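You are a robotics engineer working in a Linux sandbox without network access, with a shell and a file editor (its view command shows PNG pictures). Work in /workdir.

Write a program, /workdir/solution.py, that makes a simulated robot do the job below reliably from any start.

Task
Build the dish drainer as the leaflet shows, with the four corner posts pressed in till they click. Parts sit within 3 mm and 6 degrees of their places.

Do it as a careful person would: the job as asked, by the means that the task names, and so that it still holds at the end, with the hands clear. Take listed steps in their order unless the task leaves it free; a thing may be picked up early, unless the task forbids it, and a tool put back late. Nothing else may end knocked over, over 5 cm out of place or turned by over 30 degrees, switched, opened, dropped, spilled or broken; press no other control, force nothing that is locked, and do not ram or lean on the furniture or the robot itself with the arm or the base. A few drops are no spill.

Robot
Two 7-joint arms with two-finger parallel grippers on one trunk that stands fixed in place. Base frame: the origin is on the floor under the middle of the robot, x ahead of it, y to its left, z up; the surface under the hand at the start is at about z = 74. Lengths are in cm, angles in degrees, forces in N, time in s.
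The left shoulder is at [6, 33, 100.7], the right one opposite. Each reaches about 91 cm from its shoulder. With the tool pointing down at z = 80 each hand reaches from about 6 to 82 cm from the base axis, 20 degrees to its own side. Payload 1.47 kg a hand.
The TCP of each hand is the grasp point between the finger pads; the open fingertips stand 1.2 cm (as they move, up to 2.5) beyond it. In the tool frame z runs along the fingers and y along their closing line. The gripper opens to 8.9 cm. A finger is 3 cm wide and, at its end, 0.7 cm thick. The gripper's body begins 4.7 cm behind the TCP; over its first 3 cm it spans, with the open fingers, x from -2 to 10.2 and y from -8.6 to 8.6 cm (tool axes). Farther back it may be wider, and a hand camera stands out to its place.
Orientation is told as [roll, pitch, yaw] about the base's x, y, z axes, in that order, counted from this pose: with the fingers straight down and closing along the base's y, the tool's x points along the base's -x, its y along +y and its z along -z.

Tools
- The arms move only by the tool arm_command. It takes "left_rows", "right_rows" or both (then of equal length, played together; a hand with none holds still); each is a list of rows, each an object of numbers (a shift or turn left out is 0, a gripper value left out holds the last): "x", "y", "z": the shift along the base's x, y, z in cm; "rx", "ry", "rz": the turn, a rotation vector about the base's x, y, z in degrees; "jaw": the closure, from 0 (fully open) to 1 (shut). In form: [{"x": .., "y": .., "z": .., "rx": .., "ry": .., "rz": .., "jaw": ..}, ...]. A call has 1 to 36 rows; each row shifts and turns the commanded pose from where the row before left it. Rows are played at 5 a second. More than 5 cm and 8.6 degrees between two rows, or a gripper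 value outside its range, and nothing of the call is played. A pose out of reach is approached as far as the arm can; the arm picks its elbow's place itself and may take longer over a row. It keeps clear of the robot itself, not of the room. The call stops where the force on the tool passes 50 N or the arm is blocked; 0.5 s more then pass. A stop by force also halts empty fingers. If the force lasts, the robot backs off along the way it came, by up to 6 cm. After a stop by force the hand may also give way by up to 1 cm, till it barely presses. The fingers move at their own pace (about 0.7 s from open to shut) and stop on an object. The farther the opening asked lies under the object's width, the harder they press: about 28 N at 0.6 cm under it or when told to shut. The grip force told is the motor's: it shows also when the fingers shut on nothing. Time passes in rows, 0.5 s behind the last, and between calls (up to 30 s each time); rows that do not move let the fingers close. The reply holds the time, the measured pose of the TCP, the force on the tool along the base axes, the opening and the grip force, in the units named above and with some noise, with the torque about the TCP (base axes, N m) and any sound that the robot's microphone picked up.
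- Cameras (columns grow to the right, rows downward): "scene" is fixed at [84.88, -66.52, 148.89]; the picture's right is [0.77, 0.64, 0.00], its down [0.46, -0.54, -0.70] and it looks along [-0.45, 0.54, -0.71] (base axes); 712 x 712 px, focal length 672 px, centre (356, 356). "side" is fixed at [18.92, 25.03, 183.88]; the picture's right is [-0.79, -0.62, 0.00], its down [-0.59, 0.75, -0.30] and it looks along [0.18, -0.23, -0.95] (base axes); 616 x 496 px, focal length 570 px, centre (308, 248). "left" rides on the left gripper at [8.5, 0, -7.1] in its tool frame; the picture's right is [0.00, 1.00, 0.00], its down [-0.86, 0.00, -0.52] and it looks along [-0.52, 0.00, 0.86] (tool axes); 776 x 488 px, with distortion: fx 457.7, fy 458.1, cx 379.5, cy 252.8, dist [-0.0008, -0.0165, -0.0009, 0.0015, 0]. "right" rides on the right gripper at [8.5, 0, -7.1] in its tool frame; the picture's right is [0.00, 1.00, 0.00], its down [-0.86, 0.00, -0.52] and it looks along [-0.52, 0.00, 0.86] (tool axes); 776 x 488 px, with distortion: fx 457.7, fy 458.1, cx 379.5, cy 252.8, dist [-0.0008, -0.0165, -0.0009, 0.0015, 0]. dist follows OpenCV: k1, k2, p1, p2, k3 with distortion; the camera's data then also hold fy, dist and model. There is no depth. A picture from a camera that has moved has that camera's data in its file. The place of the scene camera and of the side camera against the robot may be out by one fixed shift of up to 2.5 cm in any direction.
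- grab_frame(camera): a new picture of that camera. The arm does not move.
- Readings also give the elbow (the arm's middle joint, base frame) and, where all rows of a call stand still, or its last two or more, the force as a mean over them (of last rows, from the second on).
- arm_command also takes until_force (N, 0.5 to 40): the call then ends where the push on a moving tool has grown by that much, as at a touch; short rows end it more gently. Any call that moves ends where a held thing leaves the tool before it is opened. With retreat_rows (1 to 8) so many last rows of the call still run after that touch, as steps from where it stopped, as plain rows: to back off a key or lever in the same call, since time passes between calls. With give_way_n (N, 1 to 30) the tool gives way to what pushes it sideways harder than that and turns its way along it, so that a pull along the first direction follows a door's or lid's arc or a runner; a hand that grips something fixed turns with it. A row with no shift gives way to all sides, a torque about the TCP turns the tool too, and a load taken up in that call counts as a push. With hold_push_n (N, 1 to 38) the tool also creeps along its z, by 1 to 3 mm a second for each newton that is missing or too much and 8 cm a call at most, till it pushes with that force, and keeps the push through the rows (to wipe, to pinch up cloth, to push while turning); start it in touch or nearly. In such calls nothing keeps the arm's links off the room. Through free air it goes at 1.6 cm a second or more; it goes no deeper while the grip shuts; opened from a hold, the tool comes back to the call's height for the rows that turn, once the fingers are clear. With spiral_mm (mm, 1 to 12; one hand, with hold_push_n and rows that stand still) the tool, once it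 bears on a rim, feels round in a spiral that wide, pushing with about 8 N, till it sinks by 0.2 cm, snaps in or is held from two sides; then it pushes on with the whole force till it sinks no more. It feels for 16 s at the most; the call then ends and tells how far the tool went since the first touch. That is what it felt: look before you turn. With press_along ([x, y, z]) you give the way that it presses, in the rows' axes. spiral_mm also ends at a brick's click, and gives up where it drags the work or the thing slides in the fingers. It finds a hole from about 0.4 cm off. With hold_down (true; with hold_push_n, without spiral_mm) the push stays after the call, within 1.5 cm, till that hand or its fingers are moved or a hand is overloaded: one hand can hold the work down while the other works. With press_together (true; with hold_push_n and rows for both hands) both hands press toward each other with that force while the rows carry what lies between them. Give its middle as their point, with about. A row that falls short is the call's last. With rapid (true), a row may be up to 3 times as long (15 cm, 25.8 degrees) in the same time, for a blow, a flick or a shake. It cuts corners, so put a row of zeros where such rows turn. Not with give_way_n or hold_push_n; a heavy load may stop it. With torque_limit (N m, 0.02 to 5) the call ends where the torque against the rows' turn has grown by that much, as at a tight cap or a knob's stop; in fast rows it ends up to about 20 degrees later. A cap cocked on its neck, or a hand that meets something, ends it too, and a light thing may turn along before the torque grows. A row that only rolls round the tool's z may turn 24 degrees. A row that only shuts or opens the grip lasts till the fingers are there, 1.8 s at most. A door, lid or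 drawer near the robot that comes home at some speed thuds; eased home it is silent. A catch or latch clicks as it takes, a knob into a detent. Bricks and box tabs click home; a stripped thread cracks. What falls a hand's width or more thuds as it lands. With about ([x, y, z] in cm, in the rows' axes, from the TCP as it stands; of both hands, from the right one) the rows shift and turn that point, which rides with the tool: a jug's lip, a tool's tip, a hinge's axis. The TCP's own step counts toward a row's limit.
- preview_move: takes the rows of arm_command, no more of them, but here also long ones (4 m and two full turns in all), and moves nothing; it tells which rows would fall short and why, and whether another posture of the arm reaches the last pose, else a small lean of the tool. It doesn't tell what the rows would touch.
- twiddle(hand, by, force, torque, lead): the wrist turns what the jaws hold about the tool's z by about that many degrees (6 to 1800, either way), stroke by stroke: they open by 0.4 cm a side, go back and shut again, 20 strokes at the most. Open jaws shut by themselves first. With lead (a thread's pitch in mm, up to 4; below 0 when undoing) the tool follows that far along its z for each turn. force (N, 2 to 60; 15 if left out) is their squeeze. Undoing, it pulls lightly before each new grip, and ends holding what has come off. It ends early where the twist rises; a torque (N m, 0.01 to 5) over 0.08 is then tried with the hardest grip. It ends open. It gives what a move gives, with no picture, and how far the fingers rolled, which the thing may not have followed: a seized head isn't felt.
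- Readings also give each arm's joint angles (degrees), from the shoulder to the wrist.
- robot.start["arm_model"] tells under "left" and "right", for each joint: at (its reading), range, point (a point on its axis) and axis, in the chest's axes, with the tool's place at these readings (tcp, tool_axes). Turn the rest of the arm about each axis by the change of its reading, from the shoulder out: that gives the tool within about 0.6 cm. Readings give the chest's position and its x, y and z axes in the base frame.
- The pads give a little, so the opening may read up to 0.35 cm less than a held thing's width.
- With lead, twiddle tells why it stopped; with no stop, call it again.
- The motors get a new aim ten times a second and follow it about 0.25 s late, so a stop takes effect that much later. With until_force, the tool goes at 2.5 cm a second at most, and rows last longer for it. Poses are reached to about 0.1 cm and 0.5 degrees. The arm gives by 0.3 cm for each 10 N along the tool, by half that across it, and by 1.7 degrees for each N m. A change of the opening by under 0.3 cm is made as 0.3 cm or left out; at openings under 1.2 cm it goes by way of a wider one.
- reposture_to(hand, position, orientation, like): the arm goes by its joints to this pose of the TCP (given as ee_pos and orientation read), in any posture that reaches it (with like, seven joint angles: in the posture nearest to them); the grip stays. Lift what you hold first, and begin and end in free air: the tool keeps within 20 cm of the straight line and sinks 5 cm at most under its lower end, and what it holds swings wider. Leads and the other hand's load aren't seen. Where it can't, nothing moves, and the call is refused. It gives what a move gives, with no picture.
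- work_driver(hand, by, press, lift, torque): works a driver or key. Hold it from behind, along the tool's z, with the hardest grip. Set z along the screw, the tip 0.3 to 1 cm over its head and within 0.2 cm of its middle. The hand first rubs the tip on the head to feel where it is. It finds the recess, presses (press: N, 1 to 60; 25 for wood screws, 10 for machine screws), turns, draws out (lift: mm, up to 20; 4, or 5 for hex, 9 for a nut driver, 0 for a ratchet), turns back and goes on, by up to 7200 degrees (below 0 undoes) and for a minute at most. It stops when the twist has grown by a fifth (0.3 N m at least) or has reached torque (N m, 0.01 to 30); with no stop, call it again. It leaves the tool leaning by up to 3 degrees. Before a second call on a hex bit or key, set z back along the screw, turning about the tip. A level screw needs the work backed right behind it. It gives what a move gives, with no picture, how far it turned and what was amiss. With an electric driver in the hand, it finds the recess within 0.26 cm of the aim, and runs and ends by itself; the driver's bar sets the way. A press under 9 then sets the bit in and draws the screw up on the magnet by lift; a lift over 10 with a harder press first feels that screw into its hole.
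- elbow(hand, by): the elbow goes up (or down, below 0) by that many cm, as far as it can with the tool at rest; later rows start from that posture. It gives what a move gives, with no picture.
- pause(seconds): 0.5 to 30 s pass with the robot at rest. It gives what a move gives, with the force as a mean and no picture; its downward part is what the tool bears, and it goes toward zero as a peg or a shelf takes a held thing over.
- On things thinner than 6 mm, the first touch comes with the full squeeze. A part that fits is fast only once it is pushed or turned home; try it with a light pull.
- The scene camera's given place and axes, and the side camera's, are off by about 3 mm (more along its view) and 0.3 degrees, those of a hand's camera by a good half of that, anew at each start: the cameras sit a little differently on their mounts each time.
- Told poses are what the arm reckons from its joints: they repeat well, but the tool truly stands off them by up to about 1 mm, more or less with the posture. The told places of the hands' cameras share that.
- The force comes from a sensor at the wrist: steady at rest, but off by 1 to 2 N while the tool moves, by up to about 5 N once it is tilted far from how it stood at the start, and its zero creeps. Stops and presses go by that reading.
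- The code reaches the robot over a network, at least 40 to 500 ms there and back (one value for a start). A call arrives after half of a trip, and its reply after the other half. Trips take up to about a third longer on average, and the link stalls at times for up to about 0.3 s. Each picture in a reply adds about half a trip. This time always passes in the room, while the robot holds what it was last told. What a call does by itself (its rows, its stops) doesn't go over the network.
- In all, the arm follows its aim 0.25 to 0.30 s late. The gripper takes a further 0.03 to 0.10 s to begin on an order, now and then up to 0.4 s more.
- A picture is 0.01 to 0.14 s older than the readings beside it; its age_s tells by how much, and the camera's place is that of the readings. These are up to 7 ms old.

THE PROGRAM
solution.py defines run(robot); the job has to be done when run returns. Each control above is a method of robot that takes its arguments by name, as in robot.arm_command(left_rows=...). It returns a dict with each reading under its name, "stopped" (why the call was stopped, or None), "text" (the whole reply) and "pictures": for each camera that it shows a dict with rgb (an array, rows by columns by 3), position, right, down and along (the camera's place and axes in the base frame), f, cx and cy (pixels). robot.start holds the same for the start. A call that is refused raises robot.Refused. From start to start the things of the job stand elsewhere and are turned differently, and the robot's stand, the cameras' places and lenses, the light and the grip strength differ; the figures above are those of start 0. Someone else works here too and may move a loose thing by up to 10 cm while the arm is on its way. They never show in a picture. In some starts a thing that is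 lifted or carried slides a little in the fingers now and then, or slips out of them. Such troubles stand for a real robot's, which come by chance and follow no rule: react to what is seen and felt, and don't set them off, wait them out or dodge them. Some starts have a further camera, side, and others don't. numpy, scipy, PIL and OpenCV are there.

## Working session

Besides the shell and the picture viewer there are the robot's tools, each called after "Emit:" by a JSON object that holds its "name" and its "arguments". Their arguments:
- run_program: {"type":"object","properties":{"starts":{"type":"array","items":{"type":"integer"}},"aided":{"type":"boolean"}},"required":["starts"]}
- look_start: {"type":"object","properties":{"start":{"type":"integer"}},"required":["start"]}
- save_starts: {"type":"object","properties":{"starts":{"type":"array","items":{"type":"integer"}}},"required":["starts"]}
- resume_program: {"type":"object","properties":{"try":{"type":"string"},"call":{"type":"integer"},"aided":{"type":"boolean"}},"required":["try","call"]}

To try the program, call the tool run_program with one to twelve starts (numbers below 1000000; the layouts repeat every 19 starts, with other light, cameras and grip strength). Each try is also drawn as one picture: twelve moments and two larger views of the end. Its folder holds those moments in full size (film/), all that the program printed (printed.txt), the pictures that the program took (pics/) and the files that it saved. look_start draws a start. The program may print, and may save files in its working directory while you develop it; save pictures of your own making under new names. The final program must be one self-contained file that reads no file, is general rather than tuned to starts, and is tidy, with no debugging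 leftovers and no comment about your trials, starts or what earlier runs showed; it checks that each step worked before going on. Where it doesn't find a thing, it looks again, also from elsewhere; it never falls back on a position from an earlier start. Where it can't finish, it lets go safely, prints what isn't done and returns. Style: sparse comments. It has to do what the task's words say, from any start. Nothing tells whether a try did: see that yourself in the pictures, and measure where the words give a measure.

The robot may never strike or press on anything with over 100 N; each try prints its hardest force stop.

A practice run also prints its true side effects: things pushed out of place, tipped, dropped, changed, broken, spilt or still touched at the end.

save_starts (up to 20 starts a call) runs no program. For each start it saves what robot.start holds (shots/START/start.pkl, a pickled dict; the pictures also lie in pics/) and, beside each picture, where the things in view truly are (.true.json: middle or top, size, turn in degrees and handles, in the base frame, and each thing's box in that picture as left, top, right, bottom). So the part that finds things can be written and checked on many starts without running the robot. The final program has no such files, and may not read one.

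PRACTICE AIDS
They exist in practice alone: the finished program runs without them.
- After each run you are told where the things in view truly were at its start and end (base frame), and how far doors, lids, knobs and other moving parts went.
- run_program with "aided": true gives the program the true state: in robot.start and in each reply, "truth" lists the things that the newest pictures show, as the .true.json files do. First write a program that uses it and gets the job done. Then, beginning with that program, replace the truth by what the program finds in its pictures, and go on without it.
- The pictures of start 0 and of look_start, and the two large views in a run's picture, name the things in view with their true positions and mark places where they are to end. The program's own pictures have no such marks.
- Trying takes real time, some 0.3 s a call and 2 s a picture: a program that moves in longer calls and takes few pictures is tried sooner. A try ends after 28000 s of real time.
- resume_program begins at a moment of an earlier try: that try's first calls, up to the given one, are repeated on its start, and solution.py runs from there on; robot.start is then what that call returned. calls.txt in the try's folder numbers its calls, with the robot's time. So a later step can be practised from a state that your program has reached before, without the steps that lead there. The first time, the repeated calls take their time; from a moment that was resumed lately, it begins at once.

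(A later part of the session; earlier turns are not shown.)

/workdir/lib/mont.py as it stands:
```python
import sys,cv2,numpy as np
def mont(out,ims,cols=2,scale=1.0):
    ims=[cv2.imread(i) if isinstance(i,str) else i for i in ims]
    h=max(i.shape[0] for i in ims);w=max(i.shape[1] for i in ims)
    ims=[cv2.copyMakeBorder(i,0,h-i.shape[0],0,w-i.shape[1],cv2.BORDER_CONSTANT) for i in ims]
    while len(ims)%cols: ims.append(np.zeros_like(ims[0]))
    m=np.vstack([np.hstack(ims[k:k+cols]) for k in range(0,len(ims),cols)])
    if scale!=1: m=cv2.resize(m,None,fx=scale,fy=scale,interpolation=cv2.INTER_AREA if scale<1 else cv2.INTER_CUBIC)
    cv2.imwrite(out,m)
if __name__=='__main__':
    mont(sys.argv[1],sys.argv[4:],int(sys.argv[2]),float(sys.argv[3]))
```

```bash
cd /workdir && cat src/50_arm.py src/60_plan.py
```

```text
# ---------------------------------------------------------------- the arms

UPRIGHT = np.diag([-1., 1., -1., 1.])
OPEN = 8.9


class Trouble(Exception):
    """A step did not go as planned."""


class Lost(Exception):
    """The job cannot go on."""


def lean_of(T):
    return unit(np.cross(T[:3, 2], EZ)) * np.radians(angle(T[:3, 2], -EZ))


def heading(T):
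    """The tool's yaw with its lean taken out."""
    return np.degrees(np.arctan2(-T[1, 0] - T[0, 1], T[1, 1] - T[0, 0]))


def tool_at(state):
    """The tool's pose from position, heading and lean."""
    return shifted(twist(np.r_[0, 0, 0, state[4:]]) @ frame(yaw=state[3]) @ UPRIGHT, state[:3])


class Arm:
    def __init__(self, robot, side, arms):
        self.robot, self.side, self.arms = robot, side, arms
        self.sign = 1 if side == 'left' else -1
        self.shoulder = np.add(robot.start['chest position'], robot.start['arm_model'][side]['point'][1])
        self.lens = Body(None, np.eye(4))
        self.read(robot.start)
        self.mount, self.looks = inv(self.T) @ told_camera(robot.start['pictures'][side]), 1
        self.limit, self.wall, self.heard = 99., 50., ''

    def read(self, reply):
        self.T = frame(reply[self.side + '_ee_pos'], *reply[self.side + '_orientation'][::-1]) @ UPRIGHT
        self.width = reply[self.side + '_grip_width']
        self.force = np.array(reply[self.side + '_contact_force'])
        self.elbow = reply[self.side + '_elbow'] - self.shoulder
        self.roll = 180 + self.sign * reply[self.side + '_joint angles'][6]

    def pose(self, view=None):
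        return self.T if view is None else view.hands[self.side][0]

    def view(self, picture):
        return View(picture, self.lens, {a.side: (a.T, a.width) for a in self.arms})

    def look(self):
        """Takes a picture; the camera's place tells the hand's pose more finely than the readings do."""
        picture = self.robot.grab_frame(camera=self.side)['pictures'][self.side]
        self.looks += 1
        self.mount = self.mount @ twist(untwist(inv(self.T @ self.mount) @ told_camera(picture)) / self.looks)
        self.T = told_camera(picture) @ inv(self.mount)
        return self.view(picture)

    def wrist(self, T):
        """The way from the shoulder to the wrist joint."""
        z = T[:3, 2]
        d = T[:3, 3] - 24.7 * z - self.shoulder
        return d - 7.6 * unit(d - (d @ z) * z)

    def bearing(self, T):
        d = self.wrist(T)
        return np.degrees(np.arctan2(d[1], d[0]))

    def spare(self, T):
        return 63.9 - norm(self.wrist(T))

    def winding(self, T):
        """How far the last joint stands from the middle of its range."""
        return wrap(heading(T) - self.bearing(T) - 180)

    def strain(self, T):
        """The cost of working at T and of lifting from there."""
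        if T[2, 2] > -.52 or -self.sign * T[1, 3] > self.limit:
            return np.inf
        spare, winding = min(self.spare(T), self.spare(shifted(T, 7 * EZ))), abs(self.winding(T))
        return np.inf if spare < 0 or winding > 152 else max(0, 3 - spare) / 3 + max(0, winding - 70) / 60

    def pulled_in(self, T):
        while self.spare(T) < 0 and T[0, 3] > 25:
            T = shifted(T, -.2 * unit(self.wrist(T) * (1, 1, 0)))
        return T

    def path(self, goal, step):
        """Poses on the straight way to goal; the hand turns the way round that its last joint allows."""
        a, b = (np.r_[T[:3, 3], heading(T), lean_of(T)] for T in (self.T, goal))
        if abs(wrap(b[3] - a[3])) < 8:
            b[3] = a[3] + wrap(b[3] - a[3])
        else:
            middle = self.bearing(self.T) + self.roll
            a[3], b[3] = middle + wrap(a[3] - middle), self.bearing(goal) + 180 + self.winding(goal)
        n = max(1, norm((b - a)[:3]) / step, (abs(b[3] - a[3]) + np.degrees(norm((b - a)[4:]))) / 8)
        return [tool_at(s) for s in np.linspace(a, b, int(np.ceil(n)) + 1)[1:]]

    def call(self, control, **arguments):
        reply = getattr(self.robot, control)(**arguments)
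        for arm in self.arms:
            arm.read(reply)
        self.heard += str(reply.get('heard', ''))
        return reply['stopped']

    def follow(self, poses, step=4.5, **options):
        """Moves through the poses; returns why the move was stopped, or None. The arm aims in
        steps of 1 mm and half a degree, so shifts are rounded and very small turns left out."""
        moves = np.array([np.r_[(B - A)[:3, 3], np.degrees(untwist(B @ inv(A))[3:])] for A, B in zip([self.T] + poses, poses)])
        moves[-1, :3] += moves[:, :3].sum(0).round(1) - moves[:, :3].sum(0)
        if np.abs(moves[:, 3:]).sum(0).max() < .3:
            moves[:, 3:] = 0
        rows = []
        for move in moves:
            n = int(np.ceil(max(norm(move[:3]) / step, norm(move[3:]) / 8.4, .1)))
            rows += [dict(zip(('x', 'y', 'z', 'rx', 'ry', 'rz'), map(float, move / n)))] * n
        for i in range(0, len(rows), 36):
            if stopped := self.call('arm_command', **{self.side + '_rows': rows[i:i + 36]}, **options):
                return stopped

    def shift(self, d, step=2., **options):
        return self.follow([shifted(self.T, d)], step, **options)

    def jaw(self, width):
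        self.call('arm_command', **{self.side + '_rows': [dict(jaw=float(np.clip(1 - width / OPEN, 0, 1)))]})

    def feel_in(self, width):
        return self.call('arm_command', **{self.side + '_rows': [dict(z=0)] * 2}, hold_push_n=8, spiral_mm=width, press_along=[0, 0, -1])

    def raise_elbow(self):
        """The elbow drifts sideways as the arm works, and could swing out into the room."""
        last, allowed = np.inf, 2 if self.shoulder[1] + self.elbow[1] > self.wall - 15 else 6
        while allowed < (drift := abs(self.elbow @ unit(np.cross(EZ, self.wrist(self.T))))) < last - 1:
            last = drift
            self.call('elbow', hand=self.side, by=8)

    def fly(self, poses):
        """Follows a long way through free air, minding the elbow where the arm folds."""
        folded = 36 if self.shoulder[1] > self.wall - 25 else 27
        cuts = [i for i, T in enumerate(poses) if i == 0 or i % 3 == 0 and norm(self.wrist(T)[:2]) < folded]
        for i, j in zip(cuts, cuts[1:] + [len(poses)]):
            self.raise_elbow()
            if stopped := self.follow(poses[i:j]):
                raise Trouble(stopped)
        if norm((self.T - poses[-1])[:3, 3]) > 1 or norm(untwist(inv(self.T) @ poses[-1])[3:]) > .07:
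            dbg('SHORT', self.T, poses[-1])
            raise Trouble('a pose was out of reach')


# ---------------------------------------------------------------- choosing grips

# A grasp holds the tool's pose on the part. A rough one only serves to pass the part on or set it
# down anew; for a shallow one the fingertips have to go right down to where the part lies.
Grasp = namedtuple('Grasp', 'cost pose width rough shallow')
Plan = namedtuple('Plan', 'cost part slot arm grasp take leave opening', defaults=[None] * 7)


class Slot(Body):
    """A place for a part, which goes down by depth from where it first meets it.
    One without a parent is in the air, where the other hand takes the part over."""

    def __init__(self, kind, local, parent, depth=0.):
        super().__init__(kind, local, parent)
        self.depth = depth


@functools.cache
def symmetries(kind):
    flips = (0, 180) if kind in BARS + ('divider',) else (0,)
    return [turned(np.eye(4), frame(yaw=yaw, roll=flip), SHAPES[kind].middle)
            for yaw in range(0, 360, 15 if kind in ('post', 'peg') else 180) for flip in flips]


def apart(part, slot):
    """How far a part is from a place: the shift of its middle and its turn."""
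    errors = (untwist(inv(slot.pose() @ S) @ part.pose()) for S in symmetries(part.kind))
    return norm(part.middle() - slot.middle()), min(np.degrees(norm(e[3:5 if part.kind in ('post', 'peg') else 6])) for e in errors)


@functools.cache
def bearings(kind):
    """The ways to hold a part out so that the two hands can meet on it, each from its own side."""
    found = []
    for tilt, R in itertools.product((45, 0), Rotation.create_group('O').as_rotvec()):
        T = frame(roll=tilt) @ twist(np.r_[0, 0, 0, R]) @ frame(-SHAPES[kind].middle)
        if not any(np.allclose(T @ S, U, atol=.01) for S in symmetries(kind) for U in found):
            found.append(T)
    return found


@functools.cache
def grasps(kind):
    found = []

    def add(F, width, cost=0., depth=1.1, leans=(0, 12, 24, 35, 45, -12, -24, -40), rolls=(0,), rough=False):
        """The jaws close along F's y, and the fingertips come down to its origin."""
        for lean, roll in itertools.product(leans, rolls):
            a, b = np.radians(np.abs([lean, roll]))
            G = F @ frame((0, -roll / 130, depth * np.cos(a) + 1.5 * np.sin(a) + (width / 2 + 1.15) * np.sin(b)), 0, lean, roll)
            price = cost + (lean / 22) ** 2 * (1 if lean > 0 else 3) + (roll / 10) ** 2
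            found.append(Grasp(price, G @ UPRIGHT @ frame((0, 0, depth - finger_reach(width))), width, rough, depth < .3 or roll != 0))

    def lying(F, width, cost=0., depth=.5, leans=(0, 12, 24, -12)):
        for yaw in (0, 180):
            add(F @ frame(yaw=yaw), width, cost, depth, leans, rough=True)

    if kind in BARS:
        hx, hy, hz = SHAPES[kind].solids[0][1]
        for x in np.array((0, -.3, .3, -.6, .6)) * hx:
            for low in (.3, .7, 1.):
                add(frame((x, 0, low)), 2 * hy, abs(x) / 4 + 3 * (low - .3), .65)
            for low in (.4, 1.1):
                add(frame((x, low - hy, hz), roll=-90), 2 * hz, abs(x) / 8 + 2 * low, .65, (0, 12, 24, 35, -12), rough=True)
        for x in np.array((0, -.45, .45, -.86, .86)) * hx:
            add(frame((x, 0, .15)), 2 * hy, abs(x) / 4, .65, (0, 15, 30, 40), (-25, -20, -12, 12, 20, 25), True)
    elif kind == 'hoop':
        for lean in (0, 12, 24, 35, 45, -12, -24, -40):
            add(frame((0, 0, 5.6 - .012 * abs(lean)), 90), .6, leans=(lean,))
        for a, y in itertools.product((-25, 0, 30), (-4, 4)):
            leg = frame((0, 0, 4.05), roll=max(a, 0) * np.sign(y)) @ frame((-.18, y, min(a, 0) / 12), pitch=90)
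            lying(leg, .6, abs(a) / 30, .2, (0, 8, 16, -8))
    elif kind == 'holder':
        add(frame((0, 0, 6), 90), 5.)
        lying(frame((0, 0, 2.6), 90) @ frame((1.8, 0, 0), pitch=90), 5., 0, 1.1)
        lying(frame((0, 0, 2.6), pitch=90), 8.5, 3, 1.1)
        lying(frame((0, 0, 2.5), 90, roll=180), 5., 0, 1.1)
    elif kind == 'divider':
        add(frame((0, 0, 8.1)), .3)
        lying(frame((0, 0, 4), 90) @ frame((-.03, 0, 0), pitch=90), 4.25, 0, .15, (0, 8, -8))
    else:
        width, low, top = (1.4, 4.3, 5.4) if kind == 'post' else (1.3, 3.9, 4.8)
        add(frame((0, 0, low)), width)
        for z, cost in ((2, 0), (.9 if kind == 'post' else 1.3, 1), (top, 0)):
            lying(frame((.2 - width / 2, 0, z), pitch=90), width, cost)
    return sorted(found, key=lambda g: g.cost)


def release_width(grasp):
    return min(max(grasp.width + .8, 1.3), OPEN)


def way_out(T, in_air=False):
    """The direction in which open fingers slide off a part: straight back, or as nearly up as can be."""
    return -T[:3, 2] if in_air else unit(EZ - T[2, 1] * T[:3, 1])


class Planner:
    """Finds the arm and the grasp that suit both where a part is and where it is to go.
    giver tells the arm that holds the part out, if any, with its pose and opening."""

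    def __init__(self, arms, solids, failed, giver=None):
        self.arms, self.solids, self.failed, self.giver = arms, solids, failed, giver
        self.choices, self.fits, self.around = (functools.cache(f) for f in (self._choices, self._fits, self._around))

    def in_air(self, body):
        return body.parent is None if isinstance(body, Slot) else bool(self.giver)

    def _choices(self, arm, body, g):
        T, G = body.pose(), grasps(body.kind)[g].pose
        tools = [T @ S @ G for S in symmetries(body.kind)]
        costs = [(arm.strain(U), s) for s, U in enumerate(tools) if not self.in_air(body) or -arm.sign * U[1, 2] > .35]
        return sorted(c for c in costs if c[0] < np.inf)

    def _around(self, body):
        solids = [s for s in self.solids if s[3] is not body]
        if self.giver and not isinstance(body, Slot):
            solids += [(T, half + .35, False, None) for T, half, _, _ in hand_solids(*self.giver[1:])]
        return Solids(solids).near(body.middle(), 24)

    def _fits(self, body, g, s, width):
        T = body.pose() @ symmetries(body.kind)[s] @ grasps(body.kind)[g].pose
        skin, need = hand_skin(width)
        way = way_out(T, self.in_air(body))
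        return not any((self.around(body).least(put(T, skin) + rise * way, .6) < need).any() for rise in (0, 1, 2.5, 5))

    def best(self, arm, body, g, widths):
        for extra, width in zip((0, 1.5), widths):
            for cost, s in self.choices(arm, body, g):
                if self.fits(body, g, s, width):
                    return cost + extra, symmetries(body.kind)[s] @ grasps(body.kind)[g].pose, width

    def plan(self, part, slot, rough=False):
        found = Plan(np.inf)
        arms = [arm for arm in self.arms if not self.giver or arm is not self.giver[0]]
        for (g, grasp), arm in itertools.product(enumerate(grasps(part.kind)), arms):
            cost = grasp.cost + 2 * self.failed.count((part, arm, g))
            if cost >= found.cost or grasp.rough > rough or not self.choices(arm, part, g) or not self.choices(arm, slot, g):
                continue
            if cost + self.choices(arm, part, g)[0][0] + self.choices(arm, slot, g)[0][0] < found.cost:
                take = self.best(arm, part, g, np.minimum(grasp.width + np.array([1.7, .9]), OPEN))
                leave = take and self.best(arm, slot, g, (release_width(grasp),))
                if leave and cost + take[0] + leave[0] < found.cost:
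                    found = Plan(cost + take[0] + leave[0], part, slot, arm, g, take[1], leave[1], take[2])
        return found

    def route(self, part, slot, spots, moves):
        """The first of so many moves that bring a part to its slot by way of spots, costed as a whole."""
        if moves == 1:
            return self.plan(part, slot)
        found = Plan(np.inf)
        for first in sorted((self.plan(part, spot, True) for spot in spots), key=lambda p: p.cost):
            if first.cost < found.cost:
                spot, width = first.slot, grasps(part.kind)[first.grasp].width
                giver = (first.arm, spot.pose() @ first.leave, width) if spot.parent is None else None
                then = Planner(self.arms, [s for s in self.solids if s[3] is not part], [], giver)
                cost = first.cost + then.route(Body(part.kind, spot.pose()), slot, spots, moves - 1).cost
                found = min(found, first._replace(cost=cost), key=lambda p: p.cost)
        return found
```

```bash
cd /workdir && cat src/70_job.py
```

```text
# ---------------------------------------------------------------- moving about and finding things

# What stands ready on each board, and how deep it sits there.
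STOCK = dict(
    rack=[('hoop', frame((8, (i - 2.5) * 4.1, 1.2), 90), 2.2) for i in range(6)],
    tray=[('divider', frame((-7, -1, 1.2), 90), 2.)] + [('rail', frame((0, y, 1)), 0) for y in (-7.4, -12.2)]
    + [(kind, frame((x, y, z)), depth) for kind, y, z, depth in (('peg', 5.5, 1.4, 1.2), ('post', 10.8, 1.2, 1.8))
       for x in (-10.5, -3.5, 3.5, 10.5)])


class Relief:
    """The heights of everything on the table, widened by 2 cm."""

    def __init__(self, bodies):
        self.z = np.full((140, 200), TABLE + 3, np.float32)
        for body in bodies:
            P = put(body.pose(), body.shape.skin)
            np.maximum.at(self.z, self.cells(P), P[:, 2])
        self.z = cv2.dilate(self.z, np.ones((5, 5)))

    def cells(self, P):
        return tuple(np.clip((P[:, :2] + (0, 100)).round().astype(int), 0, (139, 199)).T)

    def lift(self, P):
        return (self.z[self.cells(P)] - P[:, 2]).max() + 1.2


def hand_on(part):
    return part.parent if isinstance(part.parent, Arm) else None


class Bench:
    """What is known of the table, and the moves that need only that."""

    def __init__(self, robot):
        self.robot, self.arms, self.bodies, self.homes, self.boards = robot, [], [], [], []
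        self.arms += [Arm(robot, side, self.arms) for side in ('right', 'left')]
        self.centre = np.array([55, 0, TABLE])

    def add(self, kind, local, parent=None):
        self.bodies.append(Body(kind, local, parent))
        return self.bodies[-1]

    def but(self, bodies):
        return [b for b in self.bodies if b not in bodies]

    def family(self, body):
        """The fixture that a body stands on, and all that sits firmly on it."""
        root = body.line()[-1]
        return root, [b for b in self.bodies if root in b.line() and (b.kind, root.kind) != ('hoop', 'base')]

    def other(self, arm):
        return self.arms[1 - self.arms.index(arm)]

    def outline(self, arm):
        """Points on a hand and its load, in the tool frame."""
        return np.vstack([hand_skin(round(arm.width, 1))[0]] + [put(b.local, b.shape.skin) for b in self.bodies if b.parent is arm])

    def relief(self):
        return Relief([b for b in self.bodies if not hand_on(b)])

    def travel(self, arm, goal):
        """Goes up as far as needed, across and down."""
        skin, relief, way = self.outline(arm), self.relief(), [arm.T] + arm.path(goal, 4.4)
        poses, height = way, 0
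        for _ in range(3):
            lifts = [(T[2, 3], relief.lift(put(T, skin))) for T in poses]
            height = max([height] + [z + lift for z, lift in lifts if lift > .01])
            poses = [arm.pulled_in(shifted(T, max(0, height - T[2, 3]) * EZ)) for T in way]
        arm.fly(poses[:1] + poses + [poses[-1], goal])

    def make_way(self, arm):
        """Parks the other arm beside the work, half stretched."""
        other = self.other(arm)
        y = self.centre[1] + (47 if other.sign > 0 else -55)
        spot = frame((other.shoulder[0] + np.sqrt(max(400, 47 ** 2 - (y - other.shoulder[1]) ** 2)), y, 103), 180) @ UPRIGHT
        if norm((other.T - spot)[:3, 3]) > 3:
            self.travel(other, spot)

    def peer(self, arm, point, distance, winding, pitch):
        """Takes a picture of a point from as near to the asked place as the arm can get."""
        d = point - arm.shoulder
        T = frame(yaw=np.degrees(np.arctan2(d[1], d[0])) + 180 + winding, pitch=pitch) @ UPRIGHT
        camera, skin, relief = T @ arm.mount, self.outline(arm), self.relief()
        T = shifted(T, point - put(camera, distance * EZ))
        for _ in range(2):
            P = put(T, skin)
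            T = arm.pulled_in(shifted(T, (0, min(0, arm.wall - 2 - P[:, 1].max()), max(0, relief.lift(P)))))
        self.travel(arm, T)
        return arm.look()

    def look_round(self, arm, point, distance):
        """Three pictures of a point from different sides."""
        self.make_way(arm)
        stations = ((-100, 5), (0, 15), (100, 5))[::1 if arm.winding(arm.T) < 0 else -1]
        return [self.peer(arm, point, distance, winding, pitch) for winding, pitch in stations]

    def locate(self, root, views, half, spread, tone=0.):
        """Finds the base, a board or the leaflet near its supposed pose. Tells whether it fits there."""
        group, others = self.family(root)[1], [b for b in self.bodies if root not in b.line()]
        top, yaws = TopView(views, root.local[:3, 3], half, others), yaw_of(root.local) + np.arange(-spread, spread + 1, 1.5)
        root.local = propose(top, root.kind, [frame((0, 0, TABLE))], yaws, tone, 1)[0][1]
        fit(views, [root], [level(root, .5, 2)], self.bodies, .5)
        share = fit(views, group, [level(root, .2, 1)] + [Free(v.slack, .04, 0) for v in views], self.bodies, .3)[root][0]
        dbg('fixture', root.kind, root.local, share)
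        return share > .45

    def relocate(self, root, arm, point):
        for distance in (38, 46):
            if self.locate(root, self.look_round(arm, point, distance), 26, 45):
                return
        raise Lost(f'the {root.kind} is not to be found')

    def survey(self):
        right, left = self.arms
        first = [arm.view(self.robot.start['pictures'][arm.side]) for arm in self.arms]
        base = self.base = self.add('base', frame(self.centre, -90))
        if not self.locate(base, first, (34, 36), 21):
            base.local = frame(self.centre, -90)
            self.relocate(base, right, self.centre - (8, 0, 0))
        centre = self.centre = base.local[:3, 3].copy()
        right.limit, left.limit = centre[1] + 21, 29 - centre[1]
        right.wall = left.wall = centre[1] + 61
        leaflet, missing = self.add('leaflet', frame(centre + (16, 0, 0))), []
        for arm, kind, loose in zip(self.arms, ('tray', 'rack'), (['holder'], ['runner'] * 2)):
            views = self.look_round(arm, centre, 30)
            share = fit(views, [base], [Free(arm.lens, .25, .3), level(base, .3, .5)] + [Free(v.slack, .04, 0) for v in views], self.bodies, .5)
            dbg('lens', arm.lens.local, base.local, share[base])
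            first += views
            middle = centre + (-2, arm.sign * 34, 0)
            views = self.look_round(arm, middle, 38)
            board = self.add(kind, frame(middle))
            self.boards.append(board)
            for part, local, depth in STOCK[kind]:
                self.homes.append(Slot(part, local, board, depth))
                self.add(part, local, board)
            if not self.locate(board, views, 26, 24):
                board.local = frame(middle)
                self.relocate(board, arm, middle)
            for part in loose:
                rated, T = search(part, views, middle, 32, self.bodies)
                dbg('loose', part, T, rated)
                if rated > .55:
                    self.add(part, T)
                else:
                    missing.append((Body(part, frame(middle - (10, arm.sign * 14, 0))), arm))
        leaflet.local = frame(centre + (20, 0, 0))
        if not self.locate(leaflet, first, (14, 34), 12, 1):
            leaflet.local = frame(centre + (16, 0, 0))
        for part, arm in missing:
            self.find(part, arm)

    def find(self, part, arm):
        """Looks for a part that is not where it was believed to be: nearby, then all over the table."""
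        last, self.bodies = part.pose(), self.but([part])
        near, best = np.r_[part.middle()[:2], TABLE + 1], (0., None)
        wide = sorted((self.centre + (-5, y, 1) for y in (-42, -15, 15, 42)), key=lambda p: norm(p - near))
        for point, distance, half in [(near, 32, 22)] + [(p, 38, 28) for p in wide]:
            if -arm.sign * (point[1] - self.centre[1]) > 5:
                arm = self.other(arm)
            arm.jaw(OPEN)
            views = self.look_round(arm, point, distance)
            found = [settle_on(part.kind, last, views, self.bodies, .7)] if point is near else []
            best = max(best, *found, search(part.kind, views, point, half, self.bodies), key=lambda f: f[0])
            dbg('found', part.kind, *best)
            if best[0] > .55:
                break
        if best[0] < .4:
            raise Lost(f'a {part.kind} is not to be found')
        part.parent, part.local = None, best[1]
        self.bodies.append(part)


# ---------------------------------------------------------------- the job

class Job(Bench):
    def __init__(self, robot):
        super().__init__(robot)
        self.slots, self.placed, self.clicked, self.failed, self.plan = {}, {}, set(), [], None

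    def planner(self, part=None):
        room = [(frame((50, 0, TABLE - 10)), (100, 200, 10), False, None), (frame((50, self.arms[0].wall + 10, 100)), (100, 10, 100), False, None)]
        arm = part and hand_on(part)
        solids = room + [s for b in self.but(self.placed.values()) + list(self.placed) for s in b.solids()]
        return Planner(self.arms, solids, self.failed, arm and (arm, arm.T, arm.width))

    def spots(self, part):
        """Free places on the boards where a part can be set down."""
        spots = [home for home in self.homes if home.kind == part.kind and home.depth]
        if part.kind in BARS + ('holder',):
            places = [(-6, y, 0) for y in (-10, -5, 0, 5, 10)] + [(x, y, 90) for x in (-11, -7, -3) for y in (-3, 3)]
            spots += [Slot(part.kind, frame((x, y, 1), yaw), board) for board in self.boards for x, y, yaw in places]
        free = []
        for spot in spots:
            solids = [s for b in self.but([part]) for s in b.solids() if b is not spot.parent or not spot.depth and s[0][2, 3] > TABLE + 1]
            if Solids(solids).least(put(spot.pose(), spot.shape.skin), 1).min() > .9:
                free.append(spot)
        return free

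    def meetings(self, part):
        """Places in the air where a part can change hands."""
        relief = self.relief()
        poses = [shifted(T, (min(self.centre[0], 48), self.centre[1] / 2, 0)) for T in bearings(part.kind)]
        return [Slot(part.kind, shifted(T, (relief.lift(put(T, part.shape.skin)) + 5) * EZ), None) for T in poses]

    def choose(self, slots):
        parts = [b for b in self.but(self.placed.values()) if b.kind == slots[0].kind]
        parts = [p for p in parts if hand_on(p)] or parts
        planner = self.planner(parts[0])
        plans = [[planner.plan(p, s) for s in slots] for p in parts]
        costs = np.array([[min(p.cost, 99) for p in row] for row in plans])
        pairs = sorted(zip(*linear_sum_assignment(costs)), key=lambda k: costs[k])
        if costs[pairs[0]] < 99:
            return plans[pairs[0][0]][pairs[0][1]]
        for moves, (i, j) in itertools.product((2, 3), pairs):
            plan = planner.route(parts[i], slots[j], self.spots(parts[i]) + self.meetings(parts[i]), moves)
            if plan.arm:
                return plan
        raise Lost(f'no {slots[0].kind} can be gripped and brought to its place')

    def examine(self, plan):
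        """Hovers over the part and makes sure of its pose. Tells whether the plan still holds."""
        arm, part, giver = plan.arm, plan.part, hand_on(plan.part)
        before = part.pose()
        goal = before @ plan.take
        if giver:
            self.travel(arm, shifted(goal, 14 * way_out(goal, True)))
            views = [arm.look()]
            arm.shift(-9 * way_out(goal, True))
        elif part.parent is None:
            views = [self.peer(arm, part.middle(), 22, arm.winding(goal) - np.copysign(70, arm.winding(goal)), 0)]
            self.travel(arm, shifted(goal, 7 * EZ))
        else:
            views = []
            self.travel(arm, shifted(goal, 5 * EZ))
        views.append(arm.look())
        if len(views) > 1:
            T = settle_on(part.kind, before, views, self.but([part]), .7 if giver else .5)[1]
            part.local = inv(giver.T) @ T if giver else T
        else:
            root, group = self.family(part)
            own = dict(rail=level(part, .3, 1), divider=Free(part, (.1, .1, 0), (3, 0, 1))).get(part.kind, Free(part, (.02, .02, 0), .4))
            shares = fit(views, group, [level(root, .15, .2), own], self.bodies, .7 if part.kind == 'divider' else .3)
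            if max(shares[root][0], shares[part][0]) < .4:
                self.relocate(root, arm, root.local[:3, 3].copy())
                return False
        share = fit(views[-1:], [part], [], self.bodies)[part]
        dbg('pre', part.kind, share, 'moved', inv(before) @ part.pose(), 'local', part.local)
        if share[0] < .4:
            raise Trouble(f'the {part.kind} is no longer where it was')
        steady = norm(put(part.pose(), part.shape.skin) - put(before, part.shape.skin)).max() < .6
        if giver and not steady:
            arm.shift(9 * way_out(goal, True))
        return steady

    def pick(self, plan):
        arm, part, giver, grasp = plan.arm, plan.part, hand_on(plan.part), grasps(plan.part.kind)[plan.grasp]
        goal = part.pose() @ plan.take
        way, start = way_out(goal, giver), 2.5 if part.kind in BARS or grasp.rough else 4
        shallow = grasp.shallow and not giver
        if arm.follow(arm.path(shifted(goal, start * way), 3)) or arm.shift((.5 * shallow - start) * way, 1., until_force=6):
            dbg('BUMP', arm.T, goal)
            raise Trouble('the fingers met something')
        if shallow:
            growth = finger_reach(grasp.width) - finger_reach(plan.opening)
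            arm.shift(-(.9 + growth) * way, .12, until_force=3)
            arm.shift((.07 + growth) * way)
        arm.jaw(0)
        dbg(' grip', arm.width, arm.force, inv(goal) @ arm.T)
        if not -.25 < arm.width - grasp.width < (.6 if grasp.rough else .2):
            raise Trouble('the grip missed')
        part.attach(arm)
        if not grasp.rough:
            part.local = twist(untwist(part.local @ plan.take) * (1, 0, 1, 0, 1, 0)) @ inv(plan.take)
        if giver:
            giver.jaw(min(giver.width + 1.2, OPEN))
            giver.shift(14 * way_out(giver.T, True))
            self.make_way(arm)
        elif arm.shift(3 * EZ, 1.):
            raise Trouble('the lift was stopped')

    def aim(self, plan, grasped):
        """Looks at the held part and at its place, and corrects both. Returns how the part is now
        taken to be grasped, which changes only where it has plainly slid."""
        arm, part = plan.arm, plan.part
        if arm.width < grasps(part.kind)[plan.grasp].width - .2:
            raise Trouble(f'the {part.kind} has slipped out')
        view, (root, group) = arm.look(), self.family(plan.slot)
        pivot = frame(put(plan.take, 1.4 * EZ), heading(plan.take))
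        part.local, hover = grasped, inv(root.local) @ shifted(arm.T, 3 * EZ)
        grip, base = Free(part, (.05, .03, 0), (.5, 0, .3), pivot), level(root, .1, .1)
        shares = fit([view], group + [part], [grip, base], self.bodies, .3)
        if shares[root][0] < .4:
            share = fit([view], group, [level(root, .5, 2)], self.bodies, 1.1)[root][0]
            dbg(' aim again', share, root.local)
            if share < .4:
                self.relocate(root, arm, root.local[:3, 3].copy())
                self.travel(arm, root.local @ hover)
                return grasped
        found = [(shares[part][0] + .13, part.local)]
        for sink, pitch in itertools.product((0, .6, 1.2), (0, -7, 7, -15, 15)):
            part.local = grasped @ pivot @ frame((0, 0, -sink), pitch=pitch) @ inv(pivot)
            wide = Free(part, (.4, .05, .4), (1, 5, .5), pivot)
            found.append((fit([view], [part], [wide], self.bodies, .5 if sink or pitch else .3)[part][0], part.local))
            if max(found[0][0] - .13, found[1][0]) > .62:
                break
        best = max(found, key=lambda f: f[0])
        part.local = best[1]
        dbg(' aim part' if best is found[0] else ' SLID', shares[part], 'base', shares[root], base.x[:2], 'wide', max(f[0] for f in found[1:]), len(found), inv(grasped @ pivot) @ part.local @ pivot)
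        return grasped if best is found[0] else part.local

    def corner_first(self, arm, tool):
        """Dips one corner of the holder into the frame and draws it into the frame's corner."""
        corner = np.array([2.5, -4.25, 0])
        inward = -np.sign(corner)
        for offset, height, tilt, step in ((.25, 1.6, 1, 1.), (.25, .8, 1, .2), (-.14, .8, 1, .1), (-.14, .5, 1, .1), (-.04, .4, 0, .1)):
            goal = tool(frame(offset * inward + height * EZ) @ turned(np.eye(4), frame(pitch=5 * tilt, roll=4 * tilt), corner))
            stopped = arm.follow(arm.path(goal, step), until_force=4) if height == .8 and offset > 0 else arm.follow(arm.path(goal, step))
            dbg('  corner', (arm.T - goal)[:3, 3], arm.force, bool(stopped))

    def lower(self, plan):
        """Lets the held part down into its slot, looking again and feeling for the way where it catches."""
        arm, part, slot = plan.arm, plan.part, plan.slot
        turn, grasped = plan.leave @ inv(plan.take), part.local

        def tool(offset):
            return slot.pose() @ offset @ turn @ inv(part.local)

        self.travel(arm, tool(frame((slot.depth + 4) * EZ)))
        grasped = self.aim(plan, grasped)
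        for attempt in range(4):
            for _ in range(2):
                if arm.follow(arm.path(tool(frame((slot.depth + .5) * EZ)), 2)):
                    raise Trouble('the way down was stopped')
                grasped = self.aim(plan, grasped)
                goal = tool(frame((slot.depth + .5) * EZ))
                if np.abs(untwist(goal @ inv(arm.T))[3:]).max() < np.radians(.6) and norm((goal - arm.T)[:3, 3]) < .3:
                    break
            miss = (slot.pose() - part.pose() @ inv(turn))[:3, 3] * (1, 1, 0)
            if part.kind == 'holder' and slot.depth:
                self.corner_first(arm, tool)
            elif np.abs(miss).max() > .05:
                arm.shift(miss)
            seat = tool(np.eye(4))[2, 3]
            stopped = arm.shift((seat - 1 - arm.T[2, 3]) * EZ, .25, until_force=6)
            dbg(' down', attempt, 'miss', miss[:2], 'short', arm.T[2, 3] - seat, arm.force, bool(stopped))
            if arm.T[2, 3] - seat > .3 and slot.depth and part.kind != 'holder':
                before = arm.T
                stopped = arm.feel_in(2 if part.kind == 'divider' else 3)
                dbg(' spiral', arm.T[2, 3] - seat, (arm.T - before)[:3, 3], arm.force, str(stopped)[30:70])
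            if arm.T[2, 3] - seat < .3 or not slot.depth:
                return
            arm.shift((seat + slot.depth + .5 - arm.T[2, 3]) * EZ, 1.)
        raise Trouble(f'the {part.kind} would not go in')

    def place(self, plan):
        arm, part, slot = plan.arm, plan.part, plan.slot
        if slot.parent is None:
            return self.travel(arm, slot.pose() @ plan.leave)
        arm.heard = ''
        self.lower(plan)
        if part.kind == 'post' and slot.parent is self.base:
            for force in (18, 35):
                if 'snap' not in arm.heard:
                    arm.shift(-1.5 * EZ, .15, until_force=force)
                    dbg(' press', force, arm.force, arm.heard)
            if 'snap' in arm.heard:
                self.clicked.add(slot)
        arm.jaw(release_width(grasps(part.kind)[plan.grasp]))
        part.parent, part.local = slot.parent, slot.local
        if part.kind == 'hoop':
            arm.jaw(.85)
        arm.shift(6 * way_out(arm.T), 1.5)
        if not slot.depth:
            part.attach(None)

    def measure(self, slot, views):
        """Fits the part in a slot, within the play that it has there. Tells how well it shows."""
        part, found = self.placed[slot], []
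        for lean in (0, -4, 4) if part.kind == 'hoop' else (0,):
            part.local = slot.local @ turned(np.eye(4), frame(pitch=lean), .8 * EZ)
            play = Free(part, (.03, .03, 0), (.2, 2, .3), frame(.8 * EZ)) if part.kind == 'hoop' else Free(part, (.04, .04, 0), .3)
            found.append((*fit(views, [part], [play], self.bodies, .3)[part], part.local))
        share, count, part.local = max(found, key=lambda f: f[0])
        dbg(' check', part.kind, share, count, inv(slot.local) @ part.local)
        if part.kind not in ('hoop', 'holder'):
            part.local = slot.local
        return share, count

    def straighten(self, slot):
        """Brings a leaning hoop upright between nearly shut fingers."""
        hoop = self.placed[slot]
        plan = self.planner().plan(slot, slot)
        arm = plan.arm
        if not arm:
            return
        self.make_way(arm)
        arm.jaw(1.4)
        self.travel(arm, shifted(slot.pose() @ plan.take, 5 * EZ))
        for attempt in range(3):
            view = arm.look()
            fit([view], self.family(slot)[1], [level(self.base, .1, .1)], self.bodies, .3)
            if self.measure(slot, [view])[0] < .4 or apart(hoop, slot)[1] < 2 or attempt == 2:
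                return
            arm.jaw(1.4)
            goal = shifted(slot.pose() @ plan.take, -.2 * EZ)
            lean = .7 * (put(hoop.pose(), 8 * EZ) - put(slot.pose(), 8 * EZ))
            if not (arm.shift((goal - arm.T)[:3, 3] + lean + 2 * EZ) or arm.shift(-2 * EZ, .4, until_force=3)):
                arm.shift((goal - arm.T)[:3, 3], .2)
                arm.jaw(.85)
            dbg(' straighten', inv(goal) @ arm.T, arm.width)
            arm.shift(5 * EZ, 1.)

    def check(self, plan):
        arm, part, slot = plan.arm, plan.part, plan.slot
        view = arm.look()
        self.placed[slot] = part
        fit([view], self.family(slot)[1], [level(self.base, .1, .15)], self.bodies, .5 if part.kind == 'holder' else .3)
        if self.measure(slot, [view])[0] < .42:
            del self.placed[slot]
            raise Trouble(f'the {part.kind} does not show in its place')
        if part.kind == 'hoop' and apart(part, slot)[1] > 2:
            self.straighten(slot)

    def set_down(self, plan):
        """Puts the held part on the nearest free spot, to be gripped anew."""
        arm, part = plan.arm, plan.part
        planner, width = self.planner(), release_width(grasps(part.kind)[plan.grasp])
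        for spot in sorted(self.spots(part), key=lambda s: norm(s.middle() - part.middle())):
            if leave := planner.best(arm, spot, plan.grasp, (width,)):
                return self.place(plan._replace(slot=spot, leave=leave[1]))
        raise Lost(f'the {part.kind} cannot be set down')

    def recover(self, plan):
        arm, part, holder = plan.arm, plan.part, hand_on(plan.part)
        if holder is not arm:
            arm.jaw(plan.opening)
            arm.shift((12 if holder else 4) * way_out(arm.T, holder))
        if holder and holder.width > .15:
            return self.set_down(plan) if holder is arm else None
        if holder:
            part.attach(None)
            holder.shift(4 * way_out(holder.T))
        self.find(part, arm)
        for slot in self.slots[part.kind]:
            if slot not in self.placed and np.less(apart(part, slot), (.3, 6)).all():
                self.placed[slot], part.parent, part.local = part, slot.parent, slot.local

    def step(self, kind, depth, places):
        slots = self.slots.setdefault(kind, [Slot(kind, frame(p), parent, depth) for parent, p in places])
        trouble = None
        while trouble or (todo := [s for s in slots if s not in self.placed]):
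            try:
                if trouble:
                    self.recover(self.plan)
                    trouble = None
                    continue
                plan = self.plan = self.choose(todo)
                dbg('==', kind, plan.arm.side, plan.cost, plan.take, plan.slot.local, 'direct' if plan.slot in slots else 'VIA')
                if not hand_on(plan.part):
                    self.make_way(plan.arm)
                plan.arm.jaw(plan.opening)
                if self.examine(plan):
                    self.pick(plan)
                    self.place(plan)
                    if plan.slot in slots:
                        self.check(plan)
            except Trouble as error:
                dbg('TROUBLE', str(error), self.plan.arm.T, self.plan.arm.width)
                trouble = error
                self.failed.append((self.plan.part, self.plan.arm, self.plan.grasp))
                if sum(f[0] is self.plan.part for f in self.failed) > 3 or len(self.failed) > 5:
                    raise Lost(f'{trouble}')
        return [self.placed[s] for s in slots]

    def audit(self):
        """Looks the drainer over. Tells whether every part is in its place."""
        arm = self.plan.arm
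        arm.jaw(OPEN)
        views = self.look_round(arm, self.base.middle() + 4 * EZ, 27)
        fit(views, self.family(self.base)[1], [level(self.base, .2, .3)] + [Free(v.slack, .04, 0) for v in views], self.bodies, .5)
        seen = {slot: self.measure(slot, views) for slot in self.placed}
        leaning = [slot for slot, part in self.placed.items() if part.kind == 'hoop' and apart(part, slot)[1] > 3]
        for slot in leaning:
            self.straighten(slot)
        return not leaning

    def build(self):
        base = self.base
        self.step('runner', 1.4, [(base, (RUNNER_X, s * RUNNER_Y, FLOOR)) for s in (-1, 1)])
        self.step('hoop', 1.6, [(base, (RUNNER_X + x, 0, FLOOR)) for x in HOOP_HOLES])
        holder, = self.step('holder', 1.2, [(base, (FRAME_X, 0, FLOOR))])
        self.step('divider', 8.2, [(holder, (0, 0, .3))])
        self.step('post', 1.75, [(base, (i * SOCKET_X, j * SOCKET_Y, FLOOR)) for i, j in SIGNS])
        rails = self.step('rail', 1.5, [(base, (0, s * SOCKET_Y, FLOOR + SHOULDER)) for s in (-1, 1)])
        self.step('peg', 1.2, [(rail, (x, 0, .2)) for rail in rails for x in PEG_HOLES])
        for _ in range(3):
            if self.audit():
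                break


def run(robot):
    job = Job(robot)
    job.survey()
    job.build()
```

```bash
cd /workdir && cat build.py lg.sh ev.sh && cat lib/dev.py && ls lib runs | head -80
```

```text
import glob,sys,re
s=''.join(open(f).read() for f in sorted(glob.glob('/workdir/src/*.py')))
mode=sys.argv[1] if len(sys.argv)>1 else 'dev'
if mode=='release': s=re.sub(r'(?m)^ *dbg\(.*\n','',s)
else: s+=open('/workdir/lib/hook.py').read()
if mode=='survey': s+='\nJob.build=lambda s: None\n'
if mode=='resume':
    import base64,zlib
    d=open(glob.glob(f'/workdir/runs/{sys.argv[2]}*')[0]+f'/state_{sys.argv[3]}.pkl','rb').read()
    s+=f'\nRESUME=({sys.argv[3]},{base64.b64encode(zlib.compress(d))!r})\n'
open('/workdir/solution.py','w').write(s)
for extra in sys.argv[4:] if mode=='resume' else sys.argv[2:]: open('/workdir/solution.py','a').write('\n'+(open(extra).read() if extra.endswith('.py') else extra)+'\n')
#!/bin/bash
# lg.sh RUN_startN [grep -v pattern] [from] [to]: compact log
f=$(ls -d /workdir/runs/$1*|head -1)/log.txt
grep -v -e cand -e "${2:-aim part}" $f | grep -v '^ ' | awk -v a=${3:-0} -v b=${4:-99999} '$1+0>=a && $1+0<=b' | cut -c1-260 | sed 's/-0\.00\b/0/g; s/\b0\.00\b/0/g; s/-0\.0\b/0/g; s/\b0\.0\b/0/g; s/\b0\././g; s/ True ()//' | awk '/==|TROUBLE/{printf "\n%s",$1} {$1=""; printf "%s;", $0}'; echo
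#!/bin/bash
# ev.sh RUN: the unusual events of each start
for d in /workdir/runs/$1_start*; do echo "--- $(basename $d)"; awk '/==/{k=$3" "$4} /TROUBLE|SLID|spiral|found|VIA|again|straighten|Lost|Error|BUMP|SHORT|real|GIVE|rake/{print $1,k":",substr($0,length($1)+2)}' $d/log.txt | grep -v "${2:-zzz}" | sed 's/; the commanded pose is now the measured one//; s/ it sank and bears again, or is held fro.*//; s/-0\.00\b/0/g; s/\b0\.00\b/0/g; s/-0\.0\b/0/g; s/\b0\.0\b/0/g; s/\b0\././g; s/  */ /g' | cut -c1-170; done
import os,glob,pickle,sys,numpy as np,cv2
sys.path.insert(0,'/workdir/lib')
from mont import mont
exec(compile(''.join(open(f).read() for f in sorted(glob.glob('/workdir/src/*.py'))+['/workdir/lib/hook.py']),'src','exec'))
np.set_printoptions(precision=3,suppress=True,linewidth=170)
def draw(view,bodies,scene=None,zoom=1,box=None,gamma=.8):
    im=view.image.astype(np.float32); l,w=im[...,0],im[...,1]
    im=np.dstack([l-.7*w,l,l+.3*w]).clip(0,255); im=(255*(im/255)**gamma).astype(np.uint8)
    x0,y0,x1,y1=box or (0,0,*view.size)
    im=cv2.resize(im[y0:y1,x0:x1],None,fx=zoom,fy=zoom,interpolation=cv2.INTER_CUBIC)
    bl=view.blockers(scene or bodies)
    for b in bodies:
        e=Edges(view,b,bl)
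        if len(e.index)<1: continue
        e.search(.05); s=e.support()
        for uv,q in zip(view.project(e.world()[0])[0],s):
            p=((uv-(x0,y0)+.5)*zoom-.5)
            c=(0,255,0) if q>.35 else (0,0,255)
            if zoom>=2: cv2.circle(im,tuple(int(round(a*16)) for a in p),14,c,-1,cv2.LINE_AA,4)
            else: cv2.circle(im,tuple(int(round(a*16)) for a in p),10,c,-1,cv2.LINE_AA,4)
    return im
def desc(T): return np.r_[T[:3,3],Rotation.from_matrix(T[:3,:3]).as_euler('xyz',degrees=True)]

class End(Exception): pass
class Replay:
    Refused=type('Refused',(Exception,),{})
    def __init__(s,run,stop=10**9):
        s.dir=glob.glob(f'/workdir/runs/{run}*')[0]; s.rec=[]; s.stop=stop
        f=open(s.dir+'/rec.pkl','rb')
        try:
            while 1: s.rec.append(pickle.load(f))
        except EOFError: pass
        files=sorted(f for f in glob.glob(s.dir+'/pics/*.png') if not f.split('/')[-1].startswith('000'))
        s.file=dict(zip([i for i,r in enumerate(s.rec) if r[0]=='grab_frame'],files))
        NCALL[0]=0; s.start=s.get(0)
    def get(s,i):
        r=dict(s.rec[i][2]); r['pictures']={c:dict(p,rgb=cv2.imread(f)[...,::-1]) for c,p in r['pictures'].items() if os.path.exists(f:=s.file.get(i,f'{s.dir}/pics/000_{c}.png'))}
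        return r
    def __getattr__(s,name):
        def call(**k):
            i=NCALL[0]+1
            if name=='elbow' and not (i<len(s.rec) and s.rec[i][0]=='elbow'): return s.get(max(j for j in range(i) if s.rec[j][0]!='grab_frame'))
            while name!='elbow' and i<len(s.rec) and s.rec[i][0]=='elbow': i+=1
            # skip or hold arm commands so that small changes in the settling do not break the replay
            if name!='arm_command' or 'until_force' in k or 'jaw' in list(k.values())[0][0]:
                while name!='elbow' and i<len(s.rec) and (s.rec[i][0]=='elbow' or s.rec[i][0]=='arm_command' and s.plain(i)): i+=1
            elif i<len(s.rec) and not (s.rec[i][0]=='arm_command' and s.plain(i)):
                j=i-1
                while s.rec[j][0]!='arm_command': j-=1
                return s.get(j)
            if i>=len(s.rec) or i>s.stop or s.rec[i][0]!=name: raise End(i)
            if i>NCALL[0]+1 and name=='grab_frame':
                for a in s.job.arms: a.read(s.rec[i-1][2])
            NCALL[0]=i; return s.get(i)
        return call
    def plain(s,i):
        k=s.rec[i][1]; return 'until_force' not in k and 'jaw' not in list(k.values())[0][0]
FITS=[]
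_fit=fit
def fit(views,bodies,free,scene,reach=.4):
    r=_fit(views,bodies,free,scene,reach)
    if NCALL[0] in SHOW: FITS.append((NCALL[0],[draw(v,bodies,scene,**SHOW[NCALL[0]]) for v in views]))
    return r
SHOW={}
def replay(run,stop=10**9,what='build'):
    r=Replay(run,stop); j=r.job=Job(r)
    try:
        j.survey()
        if what=='build': j.build()
    except (End,Lost): pass
    return j
def resume(run,call,stop=10**9):
    """replays from a saved state"""
    r=Replay(run,stop); NCALL[0]=call
    j=r.job=load_job(open(f'{r.dir}/state_{call}.pkl','rb').read(),r)
    try: j.build()
    except (End,Lost): pass
    return j
def calls(run,a,b):
    r=Replay(run)
    for i in range(a,min(b+1,len(r.rec))):
        n,k,rep,c=r.rec[i]
        side='left' if 'left_rows' in k or k.get('hand')=='left' else 'right'
        rows=k.get(side+'_rows') or []
        tot=np.array([[x.get(q,0) for q in('x','y','z','rx','ry','rz')] for x in rows]).sum(0) if rows else ''
        if n=='grab_frame': print(c,'look',r.file.get(i,'').split('/')[-1]); continue
        print(c,side[0],n[:5],{q:w for q,w in k.items() if 'rows' not in q} or '',len(rows),'jaw %.2f'%rows[0]['jaw'] if rows and 'jaw' in rows[0] else ' '.join('%.1f'%t for t in tot),rep[side+'_ee_pos'],rep[side+'_contact_force'],rep[side+'_grip_width'],(rep['stopped'] or '')[:90],rep.get('heard',''))
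lib:
base.py
cam.py
data16.py
dev.py
hook.py
mont.py
shots.py

runs:
002_start0
003_start16
004_start0
005_start0
006_start0
007_start0
008_start0
009_start0
010_start1
010_start2
010_start4
010_start5
010_start7
010_start8
011_start16
011_start3
011_start6
011_start7
011_start8
011_start9
012_start10
012_start11
012_start12
012_start13
012_start14
012_start15
012_start16
012_start17
012_start3
012_start8
013_start15
014_start13
015_start10
```

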